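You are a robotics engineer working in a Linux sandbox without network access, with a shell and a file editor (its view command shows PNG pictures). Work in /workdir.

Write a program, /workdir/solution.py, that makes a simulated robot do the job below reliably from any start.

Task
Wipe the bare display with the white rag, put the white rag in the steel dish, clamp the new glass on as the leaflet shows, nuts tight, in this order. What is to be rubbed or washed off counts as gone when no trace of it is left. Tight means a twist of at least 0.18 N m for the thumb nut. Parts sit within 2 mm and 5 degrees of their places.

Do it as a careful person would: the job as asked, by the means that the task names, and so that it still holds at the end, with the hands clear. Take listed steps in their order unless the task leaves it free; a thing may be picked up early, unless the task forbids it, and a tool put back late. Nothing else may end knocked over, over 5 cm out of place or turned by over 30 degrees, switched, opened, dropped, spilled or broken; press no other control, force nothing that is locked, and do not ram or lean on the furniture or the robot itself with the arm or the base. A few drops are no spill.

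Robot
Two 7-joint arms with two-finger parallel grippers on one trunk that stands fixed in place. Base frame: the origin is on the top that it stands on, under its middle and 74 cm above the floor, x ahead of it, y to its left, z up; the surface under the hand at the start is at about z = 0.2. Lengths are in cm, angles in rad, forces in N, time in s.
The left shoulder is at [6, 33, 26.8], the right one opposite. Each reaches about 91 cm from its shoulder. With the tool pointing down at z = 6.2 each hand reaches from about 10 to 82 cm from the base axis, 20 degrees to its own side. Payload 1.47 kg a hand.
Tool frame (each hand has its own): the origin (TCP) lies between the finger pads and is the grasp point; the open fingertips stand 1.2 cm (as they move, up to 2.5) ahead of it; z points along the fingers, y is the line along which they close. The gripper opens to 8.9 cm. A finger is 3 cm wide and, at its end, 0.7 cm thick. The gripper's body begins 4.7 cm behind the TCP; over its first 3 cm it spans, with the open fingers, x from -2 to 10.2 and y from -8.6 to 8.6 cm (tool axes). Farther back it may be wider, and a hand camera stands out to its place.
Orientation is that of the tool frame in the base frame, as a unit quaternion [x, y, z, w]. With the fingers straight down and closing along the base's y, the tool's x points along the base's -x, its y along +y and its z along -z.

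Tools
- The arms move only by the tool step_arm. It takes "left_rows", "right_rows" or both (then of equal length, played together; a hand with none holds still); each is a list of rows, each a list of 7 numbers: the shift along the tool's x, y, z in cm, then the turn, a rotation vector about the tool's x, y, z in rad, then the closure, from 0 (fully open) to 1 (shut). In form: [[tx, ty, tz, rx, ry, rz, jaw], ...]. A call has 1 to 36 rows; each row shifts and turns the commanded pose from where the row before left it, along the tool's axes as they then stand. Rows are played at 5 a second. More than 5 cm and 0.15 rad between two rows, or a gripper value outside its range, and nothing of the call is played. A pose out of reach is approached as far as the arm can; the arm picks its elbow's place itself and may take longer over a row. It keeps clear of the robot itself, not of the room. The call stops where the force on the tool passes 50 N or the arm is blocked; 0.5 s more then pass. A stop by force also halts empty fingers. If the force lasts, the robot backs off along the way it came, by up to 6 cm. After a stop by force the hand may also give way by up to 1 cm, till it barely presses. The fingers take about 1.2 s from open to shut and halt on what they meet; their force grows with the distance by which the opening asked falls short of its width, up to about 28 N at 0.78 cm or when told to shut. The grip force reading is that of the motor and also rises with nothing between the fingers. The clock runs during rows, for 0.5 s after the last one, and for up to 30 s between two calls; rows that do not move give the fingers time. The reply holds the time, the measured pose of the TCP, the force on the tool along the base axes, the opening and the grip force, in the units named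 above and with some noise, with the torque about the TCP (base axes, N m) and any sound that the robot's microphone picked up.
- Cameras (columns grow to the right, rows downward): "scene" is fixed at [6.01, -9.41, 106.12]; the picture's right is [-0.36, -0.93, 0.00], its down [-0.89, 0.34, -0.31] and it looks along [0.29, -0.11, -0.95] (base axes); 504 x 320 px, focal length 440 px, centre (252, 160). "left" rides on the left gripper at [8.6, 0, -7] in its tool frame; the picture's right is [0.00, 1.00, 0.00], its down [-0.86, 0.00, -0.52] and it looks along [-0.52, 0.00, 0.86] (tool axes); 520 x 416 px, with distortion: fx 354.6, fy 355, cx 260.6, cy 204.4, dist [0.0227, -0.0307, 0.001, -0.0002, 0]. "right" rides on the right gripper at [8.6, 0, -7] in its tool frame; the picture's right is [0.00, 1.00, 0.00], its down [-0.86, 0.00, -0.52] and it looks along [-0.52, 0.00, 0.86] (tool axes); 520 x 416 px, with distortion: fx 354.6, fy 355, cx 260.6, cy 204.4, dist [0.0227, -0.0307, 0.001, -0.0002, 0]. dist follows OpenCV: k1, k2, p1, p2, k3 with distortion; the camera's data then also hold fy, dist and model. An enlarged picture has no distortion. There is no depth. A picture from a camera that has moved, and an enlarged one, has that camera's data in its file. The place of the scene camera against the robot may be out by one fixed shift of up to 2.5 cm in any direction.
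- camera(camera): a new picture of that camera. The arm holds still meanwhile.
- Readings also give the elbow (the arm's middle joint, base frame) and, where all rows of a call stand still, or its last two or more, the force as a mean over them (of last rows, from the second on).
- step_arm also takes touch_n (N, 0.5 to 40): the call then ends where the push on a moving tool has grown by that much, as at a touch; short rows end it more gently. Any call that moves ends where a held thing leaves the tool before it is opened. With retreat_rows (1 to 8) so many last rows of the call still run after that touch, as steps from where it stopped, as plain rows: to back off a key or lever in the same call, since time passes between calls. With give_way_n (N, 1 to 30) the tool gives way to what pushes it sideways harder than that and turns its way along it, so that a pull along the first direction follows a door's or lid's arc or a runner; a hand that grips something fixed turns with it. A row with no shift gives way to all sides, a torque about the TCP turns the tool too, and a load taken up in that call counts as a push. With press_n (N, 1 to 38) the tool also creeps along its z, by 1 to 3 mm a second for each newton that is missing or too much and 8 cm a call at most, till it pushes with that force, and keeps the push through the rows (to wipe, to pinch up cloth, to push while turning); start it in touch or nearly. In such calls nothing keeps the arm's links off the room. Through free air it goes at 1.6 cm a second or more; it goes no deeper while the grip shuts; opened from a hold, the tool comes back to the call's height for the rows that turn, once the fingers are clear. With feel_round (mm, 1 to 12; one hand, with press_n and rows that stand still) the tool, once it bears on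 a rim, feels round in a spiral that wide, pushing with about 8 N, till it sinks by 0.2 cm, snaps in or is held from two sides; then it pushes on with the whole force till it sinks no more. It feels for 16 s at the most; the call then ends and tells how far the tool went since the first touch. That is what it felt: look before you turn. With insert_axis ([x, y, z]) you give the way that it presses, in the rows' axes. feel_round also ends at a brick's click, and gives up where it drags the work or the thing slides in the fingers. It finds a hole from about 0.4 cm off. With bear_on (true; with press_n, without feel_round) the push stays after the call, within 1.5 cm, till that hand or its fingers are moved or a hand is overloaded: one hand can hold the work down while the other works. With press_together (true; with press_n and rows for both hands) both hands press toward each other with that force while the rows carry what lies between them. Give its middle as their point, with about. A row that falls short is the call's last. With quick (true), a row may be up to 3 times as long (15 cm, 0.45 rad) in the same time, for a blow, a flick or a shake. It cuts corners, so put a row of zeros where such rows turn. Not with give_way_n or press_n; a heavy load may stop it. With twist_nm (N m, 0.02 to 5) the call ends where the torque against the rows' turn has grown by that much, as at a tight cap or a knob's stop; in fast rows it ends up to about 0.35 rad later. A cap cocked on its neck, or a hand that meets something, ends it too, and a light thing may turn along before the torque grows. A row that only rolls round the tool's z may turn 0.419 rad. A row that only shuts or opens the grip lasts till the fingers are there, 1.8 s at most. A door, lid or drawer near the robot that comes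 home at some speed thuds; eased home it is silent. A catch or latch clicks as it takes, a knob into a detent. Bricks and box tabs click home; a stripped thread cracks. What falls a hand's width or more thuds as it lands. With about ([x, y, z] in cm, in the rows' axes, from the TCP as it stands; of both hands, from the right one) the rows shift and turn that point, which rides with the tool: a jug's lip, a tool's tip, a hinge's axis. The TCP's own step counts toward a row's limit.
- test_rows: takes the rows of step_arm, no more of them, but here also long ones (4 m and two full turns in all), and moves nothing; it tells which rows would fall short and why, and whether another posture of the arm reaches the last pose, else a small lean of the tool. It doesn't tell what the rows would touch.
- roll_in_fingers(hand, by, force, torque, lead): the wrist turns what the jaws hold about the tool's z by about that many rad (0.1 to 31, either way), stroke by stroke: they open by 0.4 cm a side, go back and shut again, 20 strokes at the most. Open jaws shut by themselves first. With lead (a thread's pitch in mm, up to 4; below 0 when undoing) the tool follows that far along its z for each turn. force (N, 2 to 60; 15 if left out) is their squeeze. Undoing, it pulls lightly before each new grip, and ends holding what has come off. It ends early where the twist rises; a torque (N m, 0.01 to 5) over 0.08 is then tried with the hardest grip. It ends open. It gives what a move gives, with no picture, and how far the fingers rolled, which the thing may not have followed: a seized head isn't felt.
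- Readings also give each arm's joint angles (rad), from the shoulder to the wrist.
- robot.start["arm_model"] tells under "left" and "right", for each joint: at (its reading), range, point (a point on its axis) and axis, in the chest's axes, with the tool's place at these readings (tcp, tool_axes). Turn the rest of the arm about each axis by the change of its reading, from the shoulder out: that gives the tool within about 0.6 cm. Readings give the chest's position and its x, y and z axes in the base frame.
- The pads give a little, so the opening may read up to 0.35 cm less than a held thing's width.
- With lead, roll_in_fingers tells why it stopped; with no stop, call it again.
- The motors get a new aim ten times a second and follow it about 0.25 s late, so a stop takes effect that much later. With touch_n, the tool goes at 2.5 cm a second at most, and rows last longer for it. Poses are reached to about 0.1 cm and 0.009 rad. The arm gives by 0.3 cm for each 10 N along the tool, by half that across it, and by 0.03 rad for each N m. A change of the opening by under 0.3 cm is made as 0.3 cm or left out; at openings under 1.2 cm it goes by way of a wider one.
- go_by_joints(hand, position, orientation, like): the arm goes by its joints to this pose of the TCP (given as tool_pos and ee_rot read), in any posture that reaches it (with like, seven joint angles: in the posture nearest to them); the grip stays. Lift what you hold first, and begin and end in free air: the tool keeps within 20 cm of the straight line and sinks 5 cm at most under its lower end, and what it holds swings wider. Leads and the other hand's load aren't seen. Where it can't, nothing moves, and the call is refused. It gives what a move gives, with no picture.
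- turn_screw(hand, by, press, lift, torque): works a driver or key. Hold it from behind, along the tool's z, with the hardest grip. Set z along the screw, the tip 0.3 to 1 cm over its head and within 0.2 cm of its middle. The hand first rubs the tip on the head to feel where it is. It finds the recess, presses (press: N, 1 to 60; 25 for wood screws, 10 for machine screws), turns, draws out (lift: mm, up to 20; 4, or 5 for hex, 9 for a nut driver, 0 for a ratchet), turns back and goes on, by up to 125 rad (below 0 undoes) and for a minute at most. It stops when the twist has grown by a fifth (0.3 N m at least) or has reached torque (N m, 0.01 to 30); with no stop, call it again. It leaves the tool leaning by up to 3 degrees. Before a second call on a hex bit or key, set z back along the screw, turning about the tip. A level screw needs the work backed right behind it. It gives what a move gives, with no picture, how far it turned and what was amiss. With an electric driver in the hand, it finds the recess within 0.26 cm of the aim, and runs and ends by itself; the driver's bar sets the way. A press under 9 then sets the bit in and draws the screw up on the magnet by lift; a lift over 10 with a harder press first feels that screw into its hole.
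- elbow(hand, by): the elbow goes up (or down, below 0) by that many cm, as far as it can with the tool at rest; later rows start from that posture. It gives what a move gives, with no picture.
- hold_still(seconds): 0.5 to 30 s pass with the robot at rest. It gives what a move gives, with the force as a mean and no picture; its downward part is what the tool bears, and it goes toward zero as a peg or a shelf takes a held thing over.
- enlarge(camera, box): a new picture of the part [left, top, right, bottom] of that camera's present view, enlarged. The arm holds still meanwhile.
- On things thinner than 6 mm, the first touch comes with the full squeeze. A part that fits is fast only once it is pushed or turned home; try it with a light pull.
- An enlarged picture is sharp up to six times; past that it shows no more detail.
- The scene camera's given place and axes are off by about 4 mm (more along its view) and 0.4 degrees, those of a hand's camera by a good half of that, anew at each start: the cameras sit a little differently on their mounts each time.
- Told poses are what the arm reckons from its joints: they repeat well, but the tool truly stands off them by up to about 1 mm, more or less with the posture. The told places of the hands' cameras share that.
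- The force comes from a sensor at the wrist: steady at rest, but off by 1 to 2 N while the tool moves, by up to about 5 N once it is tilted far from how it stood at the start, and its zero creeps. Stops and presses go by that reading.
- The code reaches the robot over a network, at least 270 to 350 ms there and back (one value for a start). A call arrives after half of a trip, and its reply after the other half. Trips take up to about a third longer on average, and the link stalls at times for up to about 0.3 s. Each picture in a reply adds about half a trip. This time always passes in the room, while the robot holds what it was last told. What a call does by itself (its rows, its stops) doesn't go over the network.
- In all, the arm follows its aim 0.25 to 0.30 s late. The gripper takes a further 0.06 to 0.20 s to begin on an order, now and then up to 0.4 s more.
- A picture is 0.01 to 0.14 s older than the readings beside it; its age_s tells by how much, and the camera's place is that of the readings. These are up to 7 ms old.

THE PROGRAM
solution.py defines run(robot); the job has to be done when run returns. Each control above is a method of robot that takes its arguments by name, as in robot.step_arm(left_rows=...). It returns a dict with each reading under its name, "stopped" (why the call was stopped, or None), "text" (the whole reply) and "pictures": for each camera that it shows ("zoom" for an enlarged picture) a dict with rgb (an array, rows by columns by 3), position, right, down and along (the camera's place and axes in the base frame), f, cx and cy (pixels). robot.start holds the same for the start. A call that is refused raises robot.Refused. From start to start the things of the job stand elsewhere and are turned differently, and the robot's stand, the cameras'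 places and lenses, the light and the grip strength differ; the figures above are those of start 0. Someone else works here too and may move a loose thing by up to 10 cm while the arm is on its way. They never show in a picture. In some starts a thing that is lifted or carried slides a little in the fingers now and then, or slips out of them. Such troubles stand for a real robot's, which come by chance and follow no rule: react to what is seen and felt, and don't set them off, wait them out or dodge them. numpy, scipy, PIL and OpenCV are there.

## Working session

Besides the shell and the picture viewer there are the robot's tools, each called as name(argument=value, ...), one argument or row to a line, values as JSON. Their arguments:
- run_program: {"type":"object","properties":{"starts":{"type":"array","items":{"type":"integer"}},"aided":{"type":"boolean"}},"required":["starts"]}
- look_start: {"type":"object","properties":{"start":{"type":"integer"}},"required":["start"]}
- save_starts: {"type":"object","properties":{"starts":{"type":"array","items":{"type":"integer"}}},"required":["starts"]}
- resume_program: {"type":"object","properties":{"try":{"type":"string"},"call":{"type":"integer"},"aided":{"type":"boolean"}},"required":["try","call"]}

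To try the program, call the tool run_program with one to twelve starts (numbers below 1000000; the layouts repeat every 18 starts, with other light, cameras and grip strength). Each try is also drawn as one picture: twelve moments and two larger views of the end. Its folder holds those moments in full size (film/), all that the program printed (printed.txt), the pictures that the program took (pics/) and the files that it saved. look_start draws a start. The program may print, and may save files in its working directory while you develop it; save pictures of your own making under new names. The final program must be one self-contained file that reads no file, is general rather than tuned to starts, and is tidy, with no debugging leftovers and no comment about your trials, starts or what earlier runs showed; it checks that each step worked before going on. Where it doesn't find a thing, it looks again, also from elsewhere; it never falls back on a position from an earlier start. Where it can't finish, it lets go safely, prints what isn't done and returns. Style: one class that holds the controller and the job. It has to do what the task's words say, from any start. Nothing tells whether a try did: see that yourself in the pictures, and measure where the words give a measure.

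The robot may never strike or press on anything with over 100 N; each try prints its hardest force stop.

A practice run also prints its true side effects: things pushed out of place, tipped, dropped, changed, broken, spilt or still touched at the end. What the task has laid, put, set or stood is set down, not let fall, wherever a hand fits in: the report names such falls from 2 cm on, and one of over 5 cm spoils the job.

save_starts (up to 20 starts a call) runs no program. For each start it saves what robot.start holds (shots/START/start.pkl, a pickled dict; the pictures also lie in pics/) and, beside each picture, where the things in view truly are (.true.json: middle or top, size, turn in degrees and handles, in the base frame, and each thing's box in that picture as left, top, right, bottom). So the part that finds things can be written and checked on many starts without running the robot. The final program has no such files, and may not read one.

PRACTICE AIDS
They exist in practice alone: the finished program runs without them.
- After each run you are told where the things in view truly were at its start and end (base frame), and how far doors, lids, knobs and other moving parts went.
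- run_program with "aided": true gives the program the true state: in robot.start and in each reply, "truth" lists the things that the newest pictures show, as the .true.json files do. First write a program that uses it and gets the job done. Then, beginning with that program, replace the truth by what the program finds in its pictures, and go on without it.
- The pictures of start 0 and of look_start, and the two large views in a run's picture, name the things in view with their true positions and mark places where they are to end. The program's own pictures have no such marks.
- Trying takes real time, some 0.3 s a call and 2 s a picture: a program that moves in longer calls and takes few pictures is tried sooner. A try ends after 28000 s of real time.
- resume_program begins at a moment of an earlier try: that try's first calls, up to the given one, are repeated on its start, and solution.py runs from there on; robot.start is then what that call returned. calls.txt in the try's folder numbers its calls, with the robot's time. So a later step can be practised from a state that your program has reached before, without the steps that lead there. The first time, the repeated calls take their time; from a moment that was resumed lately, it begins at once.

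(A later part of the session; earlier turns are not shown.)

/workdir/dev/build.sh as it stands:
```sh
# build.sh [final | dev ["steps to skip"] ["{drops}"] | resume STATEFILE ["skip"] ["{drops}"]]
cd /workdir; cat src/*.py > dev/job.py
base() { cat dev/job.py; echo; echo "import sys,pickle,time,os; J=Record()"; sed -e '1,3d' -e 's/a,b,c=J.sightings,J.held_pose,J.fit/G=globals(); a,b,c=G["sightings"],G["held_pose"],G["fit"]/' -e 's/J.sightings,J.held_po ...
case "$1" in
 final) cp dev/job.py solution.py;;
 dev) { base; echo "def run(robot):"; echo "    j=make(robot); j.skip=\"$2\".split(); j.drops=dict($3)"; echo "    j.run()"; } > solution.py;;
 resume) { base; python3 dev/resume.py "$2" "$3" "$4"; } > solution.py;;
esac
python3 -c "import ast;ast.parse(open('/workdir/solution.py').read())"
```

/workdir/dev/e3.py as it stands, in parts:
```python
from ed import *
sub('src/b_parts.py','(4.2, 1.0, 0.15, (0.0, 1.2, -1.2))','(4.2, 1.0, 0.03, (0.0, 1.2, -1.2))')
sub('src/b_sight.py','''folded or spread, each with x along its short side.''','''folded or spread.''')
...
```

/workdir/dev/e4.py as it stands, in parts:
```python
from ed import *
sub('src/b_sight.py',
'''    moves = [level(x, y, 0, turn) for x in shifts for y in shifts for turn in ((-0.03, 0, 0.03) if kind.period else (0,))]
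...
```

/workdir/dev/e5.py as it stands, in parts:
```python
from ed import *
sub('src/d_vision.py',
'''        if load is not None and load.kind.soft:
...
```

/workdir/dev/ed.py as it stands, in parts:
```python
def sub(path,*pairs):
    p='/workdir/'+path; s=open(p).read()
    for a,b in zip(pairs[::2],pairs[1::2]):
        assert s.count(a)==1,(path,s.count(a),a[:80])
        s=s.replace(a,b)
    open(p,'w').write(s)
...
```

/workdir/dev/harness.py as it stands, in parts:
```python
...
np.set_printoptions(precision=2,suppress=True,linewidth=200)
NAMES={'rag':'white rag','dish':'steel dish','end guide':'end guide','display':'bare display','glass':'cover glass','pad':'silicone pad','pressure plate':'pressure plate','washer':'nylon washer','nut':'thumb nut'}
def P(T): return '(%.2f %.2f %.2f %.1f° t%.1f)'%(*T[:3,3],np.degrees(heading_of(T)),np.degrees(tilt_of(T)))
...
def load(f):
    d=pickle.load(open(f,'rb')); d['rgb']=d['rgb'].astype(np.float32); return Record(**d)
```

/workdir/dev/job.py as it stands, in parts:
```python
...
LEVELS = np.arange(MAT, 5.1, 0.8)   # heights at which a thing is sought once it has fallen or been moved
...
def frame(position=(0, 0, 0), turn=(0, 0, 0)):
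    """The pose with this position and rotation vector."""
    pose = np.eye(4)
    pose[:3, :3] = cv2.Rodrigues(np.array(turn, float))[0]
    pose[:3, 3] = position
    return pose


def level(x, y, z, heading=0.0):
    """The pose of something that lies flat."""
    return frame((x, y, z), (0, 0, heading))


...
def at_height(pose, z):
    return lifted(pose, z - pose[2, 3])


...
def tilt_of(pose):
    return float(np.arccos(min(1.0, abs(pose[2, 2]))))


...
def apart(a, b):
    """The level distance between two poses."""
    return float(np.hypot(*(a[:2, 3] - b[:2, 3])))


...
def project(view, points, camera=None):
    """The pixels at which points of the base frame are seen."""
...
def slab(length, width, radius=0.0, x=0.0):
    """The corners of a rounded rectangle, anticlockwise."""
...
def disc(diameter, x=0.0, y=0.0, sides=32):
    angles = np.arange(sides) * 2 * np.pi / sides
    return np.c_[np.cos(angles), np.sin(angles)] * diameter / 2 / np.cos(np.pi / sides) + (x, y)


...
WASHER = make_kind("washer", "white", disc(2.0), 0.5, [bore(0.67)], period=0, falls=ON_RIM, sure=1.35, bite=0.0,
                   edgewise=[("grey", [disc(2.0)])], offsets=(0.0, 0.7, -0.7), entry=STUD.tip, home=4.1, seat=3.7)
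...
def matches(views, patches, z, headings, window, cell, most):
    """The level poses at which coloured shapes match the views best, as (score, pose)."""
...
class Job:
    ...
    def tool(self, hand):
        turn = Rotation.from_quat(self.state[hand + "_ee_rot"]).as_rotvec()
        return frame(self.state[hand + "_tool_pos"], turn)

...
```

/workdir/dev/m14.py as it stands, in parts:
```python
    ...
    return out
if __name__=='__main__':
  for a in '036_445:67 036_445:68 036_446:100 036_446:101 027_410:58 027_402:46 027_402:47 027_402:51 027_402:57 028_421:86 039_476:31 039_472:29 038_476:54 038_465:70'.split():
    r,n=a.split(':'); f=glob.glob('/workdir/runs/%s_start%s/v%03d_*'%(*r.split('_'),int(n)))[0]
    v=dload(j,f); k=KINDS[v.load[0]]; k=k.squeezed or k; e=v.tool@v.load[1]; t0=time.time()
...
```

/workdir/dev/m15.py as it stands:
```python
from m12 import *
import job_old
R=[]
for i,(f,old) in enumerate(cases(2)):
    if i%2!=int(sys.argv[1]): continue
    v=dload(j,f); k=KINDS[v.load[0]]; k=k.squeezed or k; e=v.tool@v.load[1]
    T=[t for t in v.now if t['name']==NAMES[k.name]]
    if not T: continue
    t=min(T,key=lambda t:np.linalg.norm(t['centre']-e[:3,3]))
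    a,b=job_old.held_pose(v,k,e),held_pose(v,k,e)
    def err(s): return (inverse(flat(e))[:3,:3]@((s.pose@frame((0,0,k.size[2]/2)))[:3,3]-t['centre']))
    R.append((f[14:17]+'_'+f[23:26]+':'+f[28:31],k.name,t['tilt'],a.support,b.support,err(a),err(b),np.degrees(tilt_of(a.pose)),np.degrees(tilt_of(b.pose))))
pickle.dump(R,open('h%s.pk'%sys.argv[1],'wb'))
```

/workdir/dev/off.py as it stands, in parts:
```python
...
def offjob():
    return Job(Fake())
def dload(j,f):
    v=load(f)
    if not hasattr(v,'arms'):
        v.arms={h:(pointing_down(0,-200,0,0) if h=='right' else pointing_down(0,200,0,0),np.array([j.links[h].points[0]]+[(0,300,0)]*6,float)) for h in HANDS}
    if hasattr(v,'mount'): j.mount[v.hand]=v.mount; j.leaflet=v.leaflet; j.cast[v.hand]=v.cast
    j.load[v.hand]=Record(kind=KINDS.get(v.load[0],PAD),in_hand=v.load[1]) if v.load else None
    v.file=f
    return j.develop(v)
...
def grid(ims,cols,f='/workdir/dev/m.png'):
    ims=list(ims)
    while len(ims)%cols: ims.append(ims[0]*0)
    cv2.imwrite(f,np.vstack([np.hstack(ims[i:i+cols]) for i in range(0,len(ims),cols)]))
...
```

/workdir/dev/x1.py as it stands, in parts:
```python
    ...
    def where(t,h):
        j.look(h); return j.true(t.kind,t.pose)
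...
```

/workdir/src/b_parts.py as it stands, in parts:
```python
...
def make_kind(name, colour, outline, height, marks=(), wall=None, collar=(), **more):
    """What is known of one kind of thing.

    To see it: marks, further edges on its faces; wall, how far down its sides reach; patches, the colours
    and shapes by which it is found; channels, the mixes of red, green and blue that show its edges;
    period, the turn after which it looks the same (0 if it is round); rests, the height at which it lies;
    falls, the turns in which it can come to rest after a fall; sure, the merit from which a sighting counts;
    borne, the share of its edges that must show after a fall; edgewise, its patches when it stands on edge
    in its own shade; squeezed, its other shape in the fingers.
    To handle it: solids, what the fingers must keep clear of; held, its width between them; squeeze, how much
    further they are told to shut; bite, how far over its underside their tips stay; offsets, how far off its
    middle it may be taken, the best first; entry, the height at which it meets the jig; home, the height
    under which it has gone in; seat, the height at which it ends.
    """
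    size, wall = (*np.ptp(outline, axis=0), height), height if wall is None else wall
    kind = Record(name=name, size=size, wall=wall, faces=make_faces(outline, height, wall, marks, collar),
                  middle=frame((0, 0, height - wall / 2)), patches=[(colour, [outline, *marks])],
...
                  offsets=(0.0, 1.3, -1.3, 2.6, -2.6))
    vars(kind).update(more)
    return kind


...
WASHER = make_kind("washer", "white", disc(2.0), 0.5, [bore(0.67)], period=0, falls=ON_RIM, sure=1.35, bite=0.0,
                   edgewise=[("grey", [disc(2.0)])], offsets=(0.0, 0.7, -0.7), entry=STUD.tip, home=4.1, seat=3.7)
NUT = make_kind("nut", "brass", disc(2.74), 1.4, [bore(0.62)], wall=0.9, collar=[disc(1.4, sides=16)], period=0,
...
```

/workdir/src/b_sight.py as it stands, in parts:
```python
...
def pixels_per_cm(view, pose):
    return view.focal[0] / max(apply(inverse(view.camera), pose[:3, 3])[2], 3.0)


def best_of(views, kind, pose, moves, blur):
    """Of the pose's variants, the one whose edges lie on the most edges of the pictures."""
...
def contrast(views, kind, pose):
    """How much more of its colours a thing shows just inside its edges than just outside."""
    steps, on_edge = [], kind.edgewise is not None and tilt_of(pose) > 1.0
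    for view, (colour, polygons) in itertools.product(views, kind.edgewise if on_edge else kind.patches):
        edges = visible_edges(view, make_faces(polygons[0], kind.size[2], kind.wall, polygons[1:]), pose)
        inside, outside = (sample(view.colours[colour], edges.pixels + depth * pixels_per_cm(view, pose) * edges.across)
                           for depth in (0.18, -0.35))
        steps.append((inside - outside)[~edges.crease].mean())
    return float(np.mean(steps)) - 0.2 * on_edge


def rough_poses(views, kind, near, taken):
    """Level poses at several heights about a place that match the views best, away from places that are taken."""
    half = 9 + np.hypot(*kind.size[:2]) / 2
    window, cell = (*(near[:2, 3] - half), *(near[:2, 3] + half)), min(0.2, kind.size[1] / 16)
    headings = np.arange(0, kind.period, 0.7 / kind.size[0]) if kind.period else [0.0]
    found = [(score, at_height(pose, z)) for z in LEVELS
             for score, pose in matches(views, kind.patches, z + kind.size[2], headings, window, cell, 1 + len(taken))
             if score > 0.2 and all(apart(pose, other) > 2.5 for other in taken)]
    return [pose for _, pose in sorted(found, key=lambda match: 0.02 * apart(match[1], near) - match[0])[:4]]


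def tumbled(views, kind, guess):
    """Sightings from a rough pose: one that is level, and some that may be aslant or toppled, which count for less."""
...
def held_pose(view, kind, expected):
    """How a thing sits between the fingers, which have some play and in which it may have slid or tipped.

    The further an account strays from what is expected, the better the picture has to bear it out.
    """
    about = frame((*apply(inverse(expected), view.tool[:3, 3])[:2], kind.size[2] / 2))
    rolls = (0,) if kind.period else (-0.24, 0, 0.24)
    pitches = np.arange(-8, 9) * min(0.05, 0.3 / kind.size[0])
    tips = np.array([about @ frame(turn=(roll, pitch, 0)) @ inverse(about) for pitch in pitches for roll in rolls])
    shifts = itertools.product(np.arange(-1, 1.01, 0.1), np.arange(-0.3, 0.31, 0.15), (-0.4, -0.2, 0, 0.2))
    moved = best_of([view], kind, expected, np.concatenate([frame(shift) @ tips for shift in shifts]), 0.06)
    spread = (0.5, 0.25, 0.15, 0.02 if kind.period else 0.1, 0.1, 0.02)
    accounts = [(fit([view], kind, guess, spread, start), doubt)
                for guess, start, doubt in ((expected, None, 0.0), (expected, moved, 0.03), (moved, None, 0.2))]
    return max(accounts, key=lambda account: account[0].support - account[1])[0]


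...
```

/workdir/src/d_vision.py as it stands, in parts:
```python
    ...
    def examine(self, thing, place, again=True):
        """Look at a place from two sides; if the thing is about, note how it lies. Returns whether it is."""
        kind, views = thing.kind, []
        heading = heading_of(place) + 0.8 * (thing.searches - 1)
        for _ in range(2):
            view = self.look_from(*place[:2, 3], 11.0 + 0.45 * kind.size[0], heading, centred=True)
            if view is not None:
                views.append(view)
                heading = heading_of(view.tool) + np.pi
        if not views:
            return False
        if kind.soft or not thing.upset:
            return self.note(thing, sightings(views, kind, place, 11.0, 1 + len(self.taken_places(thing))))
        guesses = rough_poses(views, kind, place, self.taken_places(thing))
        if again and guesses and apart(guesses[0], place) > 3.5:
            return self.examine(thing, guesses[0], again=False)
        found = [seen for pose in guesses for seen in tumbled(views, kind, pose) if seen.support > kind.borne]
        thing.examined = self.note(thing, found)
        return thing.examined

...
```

```bash
cd /workdir/dev; cat > m16.py <<'E'
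import pickle,numpy as np
R=pickle.load(open('h0.pk','rb'))+pickle.load(open('h1.pk','rb'))
for k in sorted({r[1] for r in R}):
    Q=[r for r in R if r[1]==k and r[2]<30]
    ea,eb=(np.array([np.hypot(*r[i][:2]) for r in Q]) for i in (5,6)); ta,tb=(np.array([abs(r[i]-r[2]) for r in Q]) for i in (7,8))
    p=lambda a:np.percentile(a,[50,95,100]).round(2)
    print(k,len(Q),'xy old',p(ea),'new',p(eb),'tilt old',p(ta).round(1),'new',p(tb).round(1),'minsup',np.sort([r[3] for r in Q])[:3].round(2),np.sort([r[4] for r in Q])[:3].round(2))
for r in R:
    if r[2]<30 and (np.hypot(*r[6][:2])>np.hypot(*r[5][:2])+0.08 or abs(r[8]-r[2])>max(4,abs(r[7]-r[2])+1) or r[4]<0.62): print(r[0],r[1],r[2],'%.2f %.2f'%r[3:5],r[5].round(2),r[6].round(2),'%.0f %.0f'%r[7:9])
print('upside down nuts',sorted(round(r[4],2) for r in R if r[2]>90 and r[1]=='nut'))
E
python3 m16.py
```

```text
display 113 xy old [0.11 0.23 0.26] new [0.11 0.23 0.37] tilt old [0.2 0.6 1.2] new [0.2 0.6 1.2] minsup [0.83 0.84 0.85] [0.84 0.85 0.87]
end guide 100 xy old [0.12 0.22 0.29] new [0.12 0.22 0.29] tilt old [0.5 1.2 1.7] new [0.6 1.2 1.7] minsup [0.77 0.82 0.83] [0.84 0.84 0.85]
glass 110 xy old [0.1  0.18 0.22] new [0.1  0.18 0.22] tilt old [0.2 0.4 0.6] new [0.2 0.4 0.6] minsup [0.82 0.87 0.89] [0.87 0.89 0.89]
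nut 251 xy old [0.12 0.21 0.34] new [0.12 0.22 0.4 ] tilt old [ 0.6  2.8 14.4] new [0.6 1.4 3.6] minsup [0.46 0.46 0.48] [0.83 0.83 0.85]
pad 108 xy old [0.12 0.2  0.32] new [0.12 0.2  0.32] tilt old [0.3 0.6 1. ] new [0.3 0.6 0.9] minsup [0.48 0.86 0.94] [0.85 0.94 0.94]
pressure plate 109 xy old [0.13 0.29 0.36] new [0.13 0.29 0.36] tilt old [0.3 2.4 3.1] new [0.3 2.3 2.9] minsup [0.61 0.65 0.67] [0.7  0.88 0.89]
washer 233 xy old [0.13 0.24 1.69] new [0.13 0.24 1.95] tilt old [0.6 1.5 9.8] new [ 0.5  1.5 26.6] minsup [0.4  0.46 0.5 ] [0.5  0.54 0.65]
027_402:052 washer 0 0.58 0.54 [ 1.63  0.14 -0.19] [ 1.63  0.13 -0.18] 1 1
027_402:051 washer 0 0.50 0.50 [ 0.87  0.2  -0.13] [ 0.83  0.04 -0.12] 2 3
027_402:053 washer 0 0.40 0.65 [ 1.69  0.14 -0.16] [ 1.95  0.02 -0.62] 1 27
027_410:057 nut 16 0.56 0.90 [ 0.    0.01 -0.1 ] [-0.12  0.05 -0.1 ] 3 17
031_421:016 display 10 1.00 0.93 [-0.24  0.06 -0.05] [-0.36  0.05 -0.06] 9 9
036_445:068 nut 13 0.48 0.83 [-0.26 -0.12 -0.09] [-0.39 -0.1  -0.06] 2 15
036_446:101 nut 16 0.46 0.88 [-0.09  0.08 -0.03] [-0.23  0.05 -0.02] 2 18
039_472:029 washer 0 0.54 0.88 [-0.04  0.   -0.  ] [-0.1   0.08 -0.05] 1 1
upside down nuts [np.float64(0.38), np.float64(0.44), np.float64(0.44), np.float64(0.44), np.float64(0.44), np.float64(0.46), np.float64(0.46), np.float64(0.48), np.float64(0.48), np.float64(0.5), np.float64(0.54), np.float64(0.58), np.float64(0.58), np.float64(0.58), np.float64(0.65), np.float64(0.65), np.float64(0.69), np.float64(0.69), np.float64(0.71), np.float64(0.77), np.float64(0.81), np.float64(0.81), np.float64(0.81), np.float64(0.81)]
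```

```bash
cd /workdir/dev; python3 - <<'E'
from ed import *
sub('src/b_sight.py','''    shifts = itertools.product(np.arange(-1, 1.01, 0.1), np.arange(-0.3, 0.31, 0.15), (-0.4, -0.2, 0, 0.2))
''','''    shifts = itertools.product(np.arange(-1, 1.01, 0.1), np.arange(-0.3, 0.31, 0.15), (-0.4, -0.2, 0, 0.2))
    aside = best_of([view], kind, expected, [frame((0, y, 0)) for y in np.arange(-0.35, 0.36, 0.05)], 0.05)
''','((expected, None, 0.0), (expected, moved','((expected, aside, 0.0), (expected, moved')
E
sh build.sh dev; export OMP_NUM_THREADS=1 OPENBLAS_NUM_THREADS=1; (python3 m15.py 0 & python3 m15.py 1; wait); python3 m16.py | head -20
cat > m17.py <<'E'
from off import *
j=offjob(); j.mat=slab(200,200); ims=[]
C='038_469:47 038_473:63 038_473:59 038_474:64 038_474:67 038_474:103 038_476:62 039_471:27 039_466:27 039_466:46 039_466:50 039_466:64'.split()
def case(a):
    r,n=a.split(':'); n=int(n); V=[dload(j,glob.glob('/workdir/runs/%s_start%s/v%03d_*'%(*r.split('_'),k))[0]) for k in (n-1,n)]
    mid=(V[0].tool[:2,3]+V[1].tool[:2,3])/2; T=[t for t in V[1].now+V[0].now if t['name']=='nylon washer']
    return V,mid,[level(*t['centre']) for t in T if t['tilt']<45 or t['tilt']>135],[t for t in T if 45<t['tilt']<135][0]
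if __name__=='__main__':
  for a in C:
    V,mid,fl,t=case(a); G=rough_poses(V,WASHER,level(*mid,0),fl)
    print(a,t['centre'],'%.1f'%np.hypot(*(mid-t['centre'][:2])),[(g[:3,3]-t['centre']).round(1).tolist() for g in G])
    for v in V:
        c=project(v,np.array(t['centre'],float)); r=4*pixels_per_cm(v,level(*t['centre']))
        im=cv2.getRectSubPix(np.clip(v.rgb*1.3,0,255)[...,::-1].astype(np.uint8),(int(2*r),int(2*r)),tuple(map(float,c)))
        im=cv2.resize(im,(180,180),interpolation=cv2.INTER_CUBIC); cv2.putText(im,a,(3,14),0,0.5,(255,255,255),1); ims.append(im)
  grid(ims,8)
E
python3 m17.py
```

```text
display 113 xy old [0.11 0.23 0.26] new [0.11 0.23 0.37] tilt old [0.2 0.6 1.2] new [0.2 0.6 1.2] minsup [0.83 0.84 0.85] [0.84 0.87 0.87]
end guide 100 xy old [0.12 0.22 0.29] new [0.12 0.22 0.29] tilt old [0.5 1.2 1.7] new [0.5 1.2 1.7] minsup [0.77 0.82 0.83] [0.84 0.84 0.84]
glass 110 xy old [0.1  0.18 0.22] new [0.1  0.18 0.22] tilt old [0.2 0.4 0.6] new [0.2 0.4 0.6] minsup [0.82 0.87 0.89] [0.87 0.89 0.89]
nut 251 xy old [0.12 0.21 0.34] new [0.12 0.22 0.4 ] tilt old [ 0.6  2.8 14.4] new [0.6 1.3 3.6] minsup [0.46 0.46 0.48] [0.83 0.83 0.85]
pad 108 xy old [0.12 0.2  0.32] new [0.12 0.2  0.32] tilt old [0.3 0.6 1. ] new [0.3 0.6 0.9] minsup [0.48 0.86 0.94] [0.85 0.94 0.94]
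pressure plate 109 xy old [0.13 0.29 0.36] new [0.13 0.29 0.36] tilt old [0.3 2.4 3.1] new [0.3 2.3 2.9] minsup [0.61 0.65 0.67] [0.7  0.88 0.88]
washer 233 xy old [0.13 0.24 1.69] new [0.13 0.23 1.65] tilt old [0.6 1.5 9.8] new [0.6 1.4 7.7] minsup [0.4  0.46 0.5 ] [0.52 0.54 0.65]
027_402:052 washer 0 0.58 0.54 [ 1.63  0.14 -0.19] [ 1.63  0.13 -0.18] 1 1
038_467:046 pressure plate 0 0.95 0.92 [ 0.06  0.08 -0.06] [ 0.19  0.08 -0.06] 0 0
027_402:053 washer 0 0.40 0.52 [ 1.69  0.14 -0.16] [ 1.65 -0.07 -0.16] 1 1
027_410:057 nut 16 0.56 0.90 [ 0.    0.01 -0.1 ] [-0.12  0.05 -0.1 ] 3 17
031_421:016 display 10 1.00 0.93 [-0.24  0.06 -0.05] [-0.36  0.05 -0.06] 9 9
036_445:068 nut 13 0.48 0.83 [-0.26 -0.12 -0.09] [-0.39 -0.1  -0.06] 2 15
036_446:101 nut 16 0.46 0.88 [-0.09  0.08 -0.03] [-0.23  0.05 -0.02] 2 18
039_472:029 washer 0 0.54 0.88 [-0.04  0.   -0.  ] [-0.09  0.08 -0.05] 1 1
upside down nuts [np.float64(0.33), np.float64(0.38), np.float64(0.4), np.float64(0.44), np.float64(0.5), np.float64(0.52), np.float64(0.54), np.float64(0.56), np.float64(0.56), np.float64(0.58), np.float64(0.58), np.float64(0.6), np.float64(0.6), np.float64(0.62), np.float64(0.65), np.float64(0.65), np.float64(0.69), np.float64(0.69), np.float64(0.71), np.float64(0.77), np.float64(0.81), np.float64(0.81), np.float64(0.81), np.float64(0.81)]
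038_469:47 [37.3, -57.8, 1.1] 0.9 [[-0.2, 0.2, -0.1], [0.7, -0.0, 0.7], [0.0, 0.5, -0.9]]
038_473:63 [43.9, -21.4, 1.1] 4.0 [[-1.9, -3.5, 3.9], [-6.9, -3.7, 3.9], [-6.2, -3.3, 0.7], [-6.8, -3.5, 3.1]]
038_473:59 [43.9, -21.4, 1.1] 7.9 [[-11.3, 8.6, -0.1], [-11.6, 8.3, 1.5], [-11.7, 8.0, 2.3], [-11.8, 7.9, 3.1]]
038_474:64 [30.1, -29.9, 1.1] 3.4 [[-2.5, 0.7, -0.1], [4.5, 6.8, 3.9], [4.4, 7.0, 3.1], [-2.5, 9.5, -0.1]]
038_474:67 [30.1, -29.9, 1.1] 3.5 [[-2.2, -0.8, -0.1], [-2.6, 1.8, -0.9], [-3.9, -4.7, 3.1], [-3.6, -4.6, 2.3]]
038_474:103 [30.1, -29.9, 1.1] 3.6 [[2.5, 0.4, 0.7], [-3.9, -2.5, 3.9], [3.8, 0.1, -0.9], [-3.6, -2.8, 3.1]]
038_476:62 [36.6, -47.0, 1.1] 2.4 [[-0.1, 0.2, -0.1], [-0.4, 0.2, 0.7], [0.4, -0.0, -0.9], [-5.9, 12.3, 3.9]]
039_471:27 [41.6, -6.6, 1.1] 10.8 [[2.5, -7.4, 3.1], [2.5, -7.3, 2.3], [3.1, -12.6, 1.5], [2.2, -7.2, 1.5]]
039_466:27 [28.5, -12.0, 2.7] 5.8 [[-5.2, 3.2, -1.7], [-1.5, 5.8, 2.3], [-2.3, 6.3, -1.7], [-6.6, -2.4, 1.5]]
039_466:46 [28.5, -12.0, 2.7] 4.7 [[-5.2, 3.1, -1.7], [-1.3, 5.7, 2.3], [-1.6, 5.9, 1.5], [-5.3, 6.2, 2.3]]
039_466:50 [28.5, -12.0, 2.7] 8.2 [[-5.9, 3.1, 1.5], [-5.3, 3.3, -0.9], [-6.2, 3.1, 2.3], [-5.8, 3.2, 0.7]]
039_466:64 [28.5, -12.0, 2.7] 4.2 [[-0.1, -0.1, -0.1], [0.2, 0.4, -1.7], [-0.0, 0.0, -0.9], [4.0, 1.4, -1.7]]
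```

View /workdir/dev/m.png

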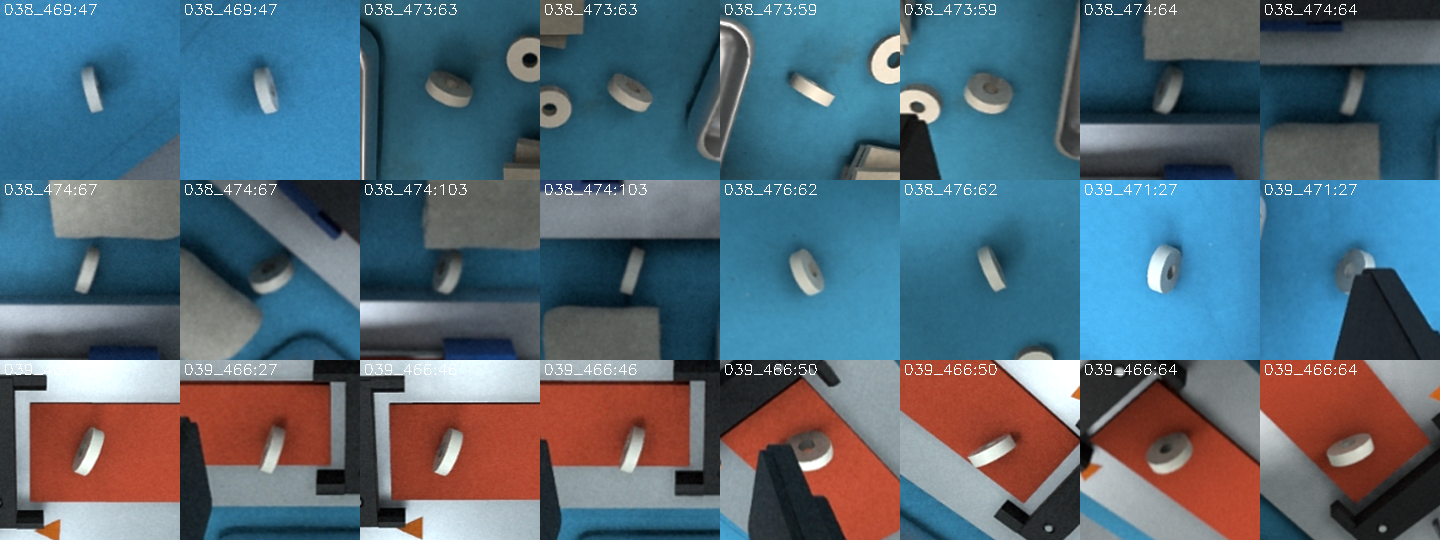

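```bash
cd /workdir/dev; cat > m18.py <<'E'
from m17 import *
import job
def st2(polygons,heading,cell,w):
    s=stencil0(polygons,heading,cell); return np.where(s<0,w*s,s)
stencil0=job.stencil
for a in C:
    V,mid,fl,t=case(a); out=[]
    half=10.4; window=(*(mid-half),*(mid+half))
    for D,w in ((2.0,1),(1.4,1),(1.4,2),(2.0,2)):
        job.stencil=lambda p,h,c:st2(p,h,c,w)
        F=[(s,p) for z in LEVELS for s,p in matches(V,[('grey',[disc(D)])],z+0.5,[0.0],window,0.125,3) if all(apart(p,o)>2.5 for o in fl)]
        good=[s for s,p in F if np.hypot(*(p[:2,3]-t['centre'][:2]))<0.8]; bad=[s for s,p in F if np.hypot(*(p[:2,3]-t['centre'][:2]))>2]
        out.append('%.2f/%.2f'%(max(good,default=0),max(bad,default=0)))
    job.stencil=stencil0
    F=[(s,p) for z in LEVELS for s,p in matches(V,WASHER.patches,z+0.5,[0.0],window,0.125,3) if all(apart(p,o)>2.5 for o in fl)]
    good=[s for s,p in F if np.hypot(*(p[:2,3]-t['centre'][:2]))<0.8]; bad=[s for s,p in F if np.hypot(*(p[:2,3]-t['centre'][:2]))>2]
    print(a,out,'ring %.2f/%.2f'%(max(good,default=0),max(bad,default=0)))
E
python3 m18.py
```

```text
038_469:47 ['0.42/0.38', '0.60/0.48', '0.49/0.37', '0.39/0.23'] ring 0.32/0.18
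038_473:63 ['0.76/0.66', '0.83/0.76', '0.68/0.76', '0.75/0.46'] ring 0.00/0.49
038_473:59 ['0.48/0.64', '0.55/0.91', '0.40/0.89', '0.48/0.64'] ring 0.00/0.56
038_474:64 ['0.00/0.58', '0.70/0.69', '0.56/0.54', '0.23/0.31'] ring 0.00/0.54
038_474:67 ['0.00/0.54', '0.58/0.56', '0.47/0.40', '0.20/0.39'] ring 0.00/0.52
038_474:103 ['0.00/0.55', '0.57/0.55', '0.43/0.39', '0.16/0.14'] ring 0.00/0.56
038_476:62 ['0.53/0.47', '0.69/0.59', '0.56/0.57', '0.51/0.33'] ring 0.31/0.22
039_471:27 ['0.66/0.66', '0.81/0.75', '0.71/0.74', '0.65/0.43'] ring 0.00/0.70
039_466:27 ['0.45/0.55', '0.66/0.56', '0.58/0.33', '0.44/0.19'] ring 0.38/0.54
039_466:46 ['0.43/0.53', '0.63/0.55', '0.56/0.31', '0.41/0.18'] ring 0.37/0.53
039_466:50 ['0.00/0.54', '0.55/0.69', '0.47/0.48', '0.26/0.21'] ring 0.00/0.57
039_466:64 ['0.59/0.59', '0.81/0.57', '0.71/0.36', '0.57/0.22'] ring 0.50/0.54
```

```bash
cd /workdir/dev; python3 - <<'E'
from ed import *
sub('src/b_parts.py','''edgewise, its patches when it stands on edge
    in its own shade; squeezed''','''edgewise, the patch as which it shows when it
    stands on edge; squeezed''','edgewise=[("grey", [disc(2.0)])]','edgewise=("grey", [disc(1.4)])')
sub('src/b_sight.py','''    for view, (colour, polygons) in itertools.product(views, kind.edgewise if on_edge else kind.patches):''','''    patches = [(kind.edgewise[0], kind.patches[0][1][:1])] if on_edge else kind.patches
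    for view, (colour, polygons) in itertools.product(views, patches):''','''    found = [(score, at_height(pose, z)) for z in LEVELS
             for score, pose in matches(views, kind.patches, z + kind.size[2], headings, window, cell, 1 + len(taken))
             if score > 0.2 and all(apart(pose, other) > 2.5 for other in taken)]
    return [pose for _, pose in sorted(found, key=lambda match: 0.02 * apart(match[1], near) - match[0])[:4]]
''','''
    def best(patches):
        found = [(score, at_height(pose, z)) for z in LEVELS
                 for score, pose in matches(views, patches, z + kind.size[2], headings, window, cell, 1 + len(taken))
                 if score > 0.2 and all(apart(pose, other) > 2.5 for other in taken)]
        return [pose for _, pose in sorted(found, key=lambda match: 0.02 * apart(match[1], near) - match[0])]

    return best(kind.patches)[:4] + (best([kind.edgewise])[:2] if kind.edgewise else [])
''')
E
sh build.sh dev; cat > m19.py <<'E'
from m17 import *
for a in C[int(sys.argv[1])::2]:
    V,mid,fl,t=case(a); G=rough_poses(V,WASHER,level(*mid,0),fl)
    F=sorted([s for p in G for s in tumbled(V,WASHER,p) if s.support>WASHER.borne],key=lambda s:-s.score-s.support)
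    print(a,['%.2f+%.2f %s t%.0f'%(s.score,s.support,((s.pose@WASHER.middle)[:3,3]-t['centre']).round(1),np.degrees(tilt_of(s.pose))) for s in F[:2]])
E
export OMP_NUM_THREADS=1 OPENBLAS_NUM_THREADS=1; (python3 m19.py 0 & python3 m19.py 1; wait)
```

```text
038_469:47 ['0.67+0.77 [ 0.  -0.1  0.2] t88', '0.69+0.73 [ 0.  -0.1  0.1] t87']
038_473:59 ['0.75+0.97 [ 0.  -0.   0.2] t89', '0.75+0.96 [ 0.  -0.   0.2] t88']
038_474:67 ['0.58+0.97 [0.  0.1 0.1] t89', '0.58+0.96 [0.  0.1 0.1] t90']
038_476:62 ['0.69+0.82 [ 0.  -0.1  0.2] t85', '0.70+0.81 [ 0.  -0.1  0.2] t86']
039_466:27 ['0.59+0.78 [-0.1  0.1  0.1] t90', '0.59+0.77 [-0.1  0.1  0.1] t90']
039_466:50 ['0.04+0.73 [-4.9 14.2 -1.8] t65']
038_473:63 ['0.75+0.94 [ 0.1 -0.   0.1] t90', '0.75+0.94 [ 0.1 -0.   0.1] t90']
038_474:64 ['0.69+0.80 [0.1 0.1 0.2] t89', '0.69+0.80 [0.1 0.1 0.2] t89']
038_474:103 ['0.60+0.94 [0.  0.1 0. ] t88', '0.60+0.93 [0.  0.1 0. ] t88']
039_471:27 ['0.06+0.80 [  2.3 -14.4   1.1] t79']
039_466:46 ['0.67+0.81 [-0.8  2.9  0.7] t84', '0.54+0.76 [0.  0.1 0.2] t87']
039_466:64 ['0.75+0.92 [-0.  -0.   0.1] t89', '0.75+0.92 [-0.  -0.   0.1] t89']
```

```bash
cd /workdir/dev; python3 - <<'E'
from ed import *
sub('src/d_vision.py','''        if again and guesses and apart(guesses[0], place) > 3.5:
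            return self.examine(thing, guesses[0], again=False)
''','''        if again and guesses and apart(guesses[0], place) > 3.5 and self.examine(thing, guesses[0], again=False):
            return True
''')
E
sh build.sh final; cd ..; awk 'length>120' solution.py; python3 -m pyflakes solution.py 2>&1 | head; wc solution.py; grep -n "print(" solution.py; sed -n 140,175p solution.py; diff <(cat dev/src_v4/*.py) solution.py
```

```text
python3.13: No module named pyflakes
 1713 11481 94209 solution.py
1676:                print(f"Mishap: {mishap}.")
1709:        print(f"Not done: {'; '.join(self.undone)}." if self.undone else "The job is done.")
    bent = [x * scale + 2 * p1 * x * y + p2 * (r + 2 * x * x), y * scale + p1 * (r + 2 * y * y) + 2 * p2 * x * y]
    return np.stack(bent, -1) * view.focal + view.centre


# ---------------------------------------------------------------------- the parts


def slab(length, width, radius=0.0, x=0.0):
    """The corners of a rounded rectangle, anticlockwise."""
    corners = []
    for quarter, (sx, sy) in enumerate(((1, 1), (-1, 1), (-1, -1), (1, -1))):
        for angle in (quarter + np.linspace(0, 1, 5 if radius else 1)) * np.pi / 2:
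            corners.append((x + sx * (length / 2 - radius) + radius * np.cos(angle),
                            sy * (width / 2 - radius) + radius * np.sin(angle)))
    return np.array(corners)


def disc(diameter, x=0.0, y=0.0, sides=32):
    angles = np.arange(sides) * 2 * np.pi / sides
    return np.c_[np.cos(angles), np.sin(angles)] * diameter / 2 / np.cos(np.pi / sides) + (x, y)


def bore(diameter, x=0.0, y=0.0):
    return disc(diameter, x, y, 16)[::-1]


def edge_points(polygons, z):
    """Points on polygons at height z, each with the direction that leads out of its polygon."""
    points, normals = [], []
    for corners in polygons:
        for start, side in zip(corners, np.roll(corners, -1, 0) - corners):
            length = np.linalg.norm(side)
            count = int(np.ceil(length / 0.4))
            points += [(*(start + side * (step + 0.5) / count), z) for step in range(count)]
            normals += [(side[1] / length, -side[0] / length, 0.0)] * count
    return np.reshape(points, (-1, 3)), np.reshape(normals, (-1, 3))
7a8
> import re
47c48
< TIGHT_NUT = Record(seat=4.2, torque=0.27)
---
> TIGHT_NUT = Record(seat=4.2, torque=0.27, enough=0.23)    # enough: where the fingers slip before the full torque
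195c196,197
<     borne, the share of its edges that must show after a fall; squeezed, its other shape in the fingers.
---
>     borne, the share of its edges that must show after a fall; edgewise, the patch as which it shows when it
>     stands on edge; squeezed, its other shape in the fingers.
204,205c206,207
<                   channels=np.eye(3), period=np.pi, rests=MAT, falls=(), sure=1.4, borne=0.72, squeezed=None,
<                   soft=False, solids=[(outline, height)], held=size[1], squeeze=0.6,
---
>                   channels=np.eye(3), period=np.pi, rests=MAT, falls=(), sure=1.4, borne=0.72, edgewise=None,
>                   squeezed=None, soft=False, solids=[(outline, height)], held=size[1], squeeze=0.6,
214a217
> ON_RIM = [(x, y, 0) for x, y in disc(np.pi, sides=8) * np.cos(np.pi / 8)]
235,236c238,239
< WASHER = make_kind("washer", "white", disc(2.0), 0.5, [bore(0.67)], period=0, sure=1.35, bite=0.0,
<                    offsets=(0.0, 0.7, -0.7), entry=STUD.tip, home=4.1, seat=3.7)
---
> WASHER = make_kind("washer", "white", disc(2.0), 0.5, [bore(0.67)], period=0, falls=ON_RIM, sure=1.35, bite=0.0,
>                    edgewise=("grey", [disc(1.4)]), offsets=(0.0, 0.7, -0.7), entry=STUD.tip, home=4.1, seat=3.7)
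238,239c241,242
<                 falls=[(np.pi, 0, 0)] + [(x, y, 0) for x, y in disc(np.pi, sides=8) * np.cos(np.pi / 8)],
<                 sure=1.1, borne=0.3, held=2.7, bite=0.3, offsets=(0.0, 0.7, -0.7), entry=STUD.tip, home=5.2, seat=4.8)
---
>                 falls=[(np.pi, 0, 0), *ON_RIM], sure=1.1, borne=0.3, held=2.7, bite=0.3, offsets=(0.0, 0.7, -0.7),
>                 entry=STUD.tip, home=5.2, seat=4.8)
518,519c521,523
<     steps = []
<     for view, (colour, polygons) in itertools.product(views, kind.patches):
---
>     steps, on_edge = [], kind.edgewise is not None and tilt_of(pose) > 1.0
>     patches = [(kind.edgewise[0], kind.patches[0][1][:1])] if on_edge else kind.patches
>     for view, (colour, polygons) in itertools.product(views, patches):
524c528
<     return float(np.mean(steps))
---
>     return float(np.mean(steps)) - 0.2 * on_edge
532,535c536,543
<     found = [(score, at_height(pose, z)) for z in LEVELS
<              for score, pose in matches(views, kind.patches, z + kind.size[2], headings, window, cell, 1 + len(taken))
<              if score > 0.2 and all(apart(pose, other) > 2.5 for other in taken)]
<     return [pose for _, pose in sorted(found, key=lambda match: 0.02 * apart(match[1], near) - match[0])[:4]]
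---
> 
>     def best(patches):
>         found = [(score, at_height(pose, z)) for z in LEVELS
>                  for score, pose in matches(views, patches, z + kind.size[2], headings, window, cell, 1 + len(taken))
>                  if score > 0.2 and all(apart(pose, other) > 2.5 for other in taken)]
>         return [pose for _, pose in sorted(found, key=lambda match: 0.02 * apart(match[1], near) - match[0])]
> 
>     return best(kind.patches)[:4] + (best([kind.edgewise])[:2] if kind.edgewise else [])
552c560,561
<         yield seen
---
>         if seen.pose[2, 2] > -0.5 or (np.pi, 0, 0) in kind.falls:
>             yield seen
578c587,590
<     """How a thing sits between the fingers, where it may have slid or tipped."""
---
>     """How a thing sits between the fingers, which have some play and in which it may have slid or tipped.
> 
>     The further an account strays from what is expected, the better the picture has to bear it out.
>     """
580c592
<     rolls = (0,) if kind.period else (-0.24, -0.12, 0, 0.12, 0.24)
---
>     rolls = (0,) if kind.period else (-0.24, 0, 0.24)
582,587c594,601
<     moves = [frame((x, 0, z)) @ about @ frame(turn=(roll, pitch, 0)) @ inverse(about)
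<              for x in np.arange(-1, 1.01, 0.1) for z in (-0.4, -0.2, 0, 0.2) for pitch in pitches for roll in rolls]
<     spread = (0.5, 0.15, 0.15, 0.02 if kind.period else 0.1, 0.1, 0.02)
<     unmoved = fit([view], kind, expected, spread)
<     moved = fit([view], kind, expected, spread, best_of([view], kind, expected, moves, 0.05))
<     return moved if moved.support > unmoved.support + 0.03 else unmoved
---
>     tips = np.array([about @ frame(turn=(roll, pitch, 0)) @ inverse(about) for pitch in pitches for roll in rolls])
>     shifts = itertools.product(np.arange(-1, 1.01, 0.1), np.arange(-0.3, 0.31, 0.15), (-0.4, -0.2, 0, 0.2))
>     aside = best_of([view], kind, expected, [frame((0, y, 0)) for y in np.arange(-0.35, 0.36, 0.05)], 0.05)
>     moved = best_of([view], kind, expected, np.concatenate([frame(shift) @ tips for shift in shifts]), 0.06)
>     spread = (0.5, 0.25, 0.15, 0.02 if kind.period else 0.1, 0.1, 0.02)
>     accounts = [(fit([view], kind, guess, spread, start), doubt)
>                 for guess, start, doubt in ((expected, aside, 0.0), (expected, moved, 0.03), (moved, None, 0.2))]
>     return max(accounts, key=lambda account: account[0].support - account[1])[0]
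943c957
<         if load is None or load.kind.soft:
---
>         if load is None or load.kind.soft:      # a rigid load is itself what is looked at, and nothing hides it
945,948c959,962
<         if self.leaflet is not None:
<             hide(view, apply(self.leaflet, [(x * LEAFLET.width / 2, z / np.tan(LEAFLET.slope) + y, z)
<                                             for x in np.linspace(-1.03, 1.03, 9) for y in (0, 6)
<                                             for z in np.linspace(0, LEAFLET.height, 6)]))
---
>             if self.leaflet is not None:
>                 hide(view, apply(self.leaflet, [(x * LEAFLET.width / 2, z / np.tan(LEAFLET.slope) + y, z)
>                                                 for x in np.linspace(-1.03, 1.03, 9) for y in (0, 6)
>                                                 for z in np.linspace(0, LEAFLET.height, 6)]))
1079,1080c1093,1094
<         if again and guesses and apart(guesses[0], place) > 3.5:
<             return self.examine(thing, guesses[0], again=False)
---
>         if again and guesses and apart(guesses[0], place) > 3.5 and self.examine(thing, guesses[0], again=False):
>             return True
1329c1343,1344
<         poses = [way @ pointing_down(0, 0, fingertip(0), 0) for place in places for way in self.turned(kind, place)]
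---
>         poses = [way @ pointing_down(*aside, fingertip(0), 0) for aside in ((0, 0), (1.0, 0), (0, 0.7))
>                  for place in places for way in self.turned(kind, place)]
1349,1350c1364,1370
<             if plan is None:
<                 self.pull_clear(thing)
---
>             hemmed_in = plan is None or (plan.merit < -2 and thing.failed)
>             pull = self.plan_pull(thing) if hemmed_in and not thing.kind.soft else None
>             if pull is not None:
>                 self.pull_clear(thing, pull)
>             elif plan is None:
>                 thing.upset, thing.failed = True, []
>                 raise RuntimeError(f"the {thing.kind.name} is out of reach")
1379c1399
<     def pull_clear(self, thing):
---
>     def pull_clear(self, thing, plan):
1381,1385c1401
<         plan = None if thing.kind.soft else self.plan_pull(thing)
<         thing.upset, thing.failed = True, []
<         if plan is None:
<             raise RuntimeError(f"the {thing.kind.name} is out of reach")
<         hand = plan.arm[0]
---
>         hand, thing.upset, thing.failed = plan.arm[0], True, []
1621,1623c1637,1641
<             tight = "torque" in (reply["stopped"] or "")
<             if reply["stopped"] and not tight:
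<                 raise RuntimeError(f"the nut could not be turned: {reply['stopped']}")
---
>             stopped = reply["stopped"] or ""
>             twists = re.findall(r"about ([\d.]+) N m", stopped)
>             tight = "torque" in stopped or any(float(twist) >= TIGHT_NUT.enough for twist in twists)
>             if stopped and not tight:
>                 raise RuntimeError(f"the nut could not be turned: {stopped}")
1651c1669
<         for attempt in range(6):
---
>         for attempt in range(8):
```

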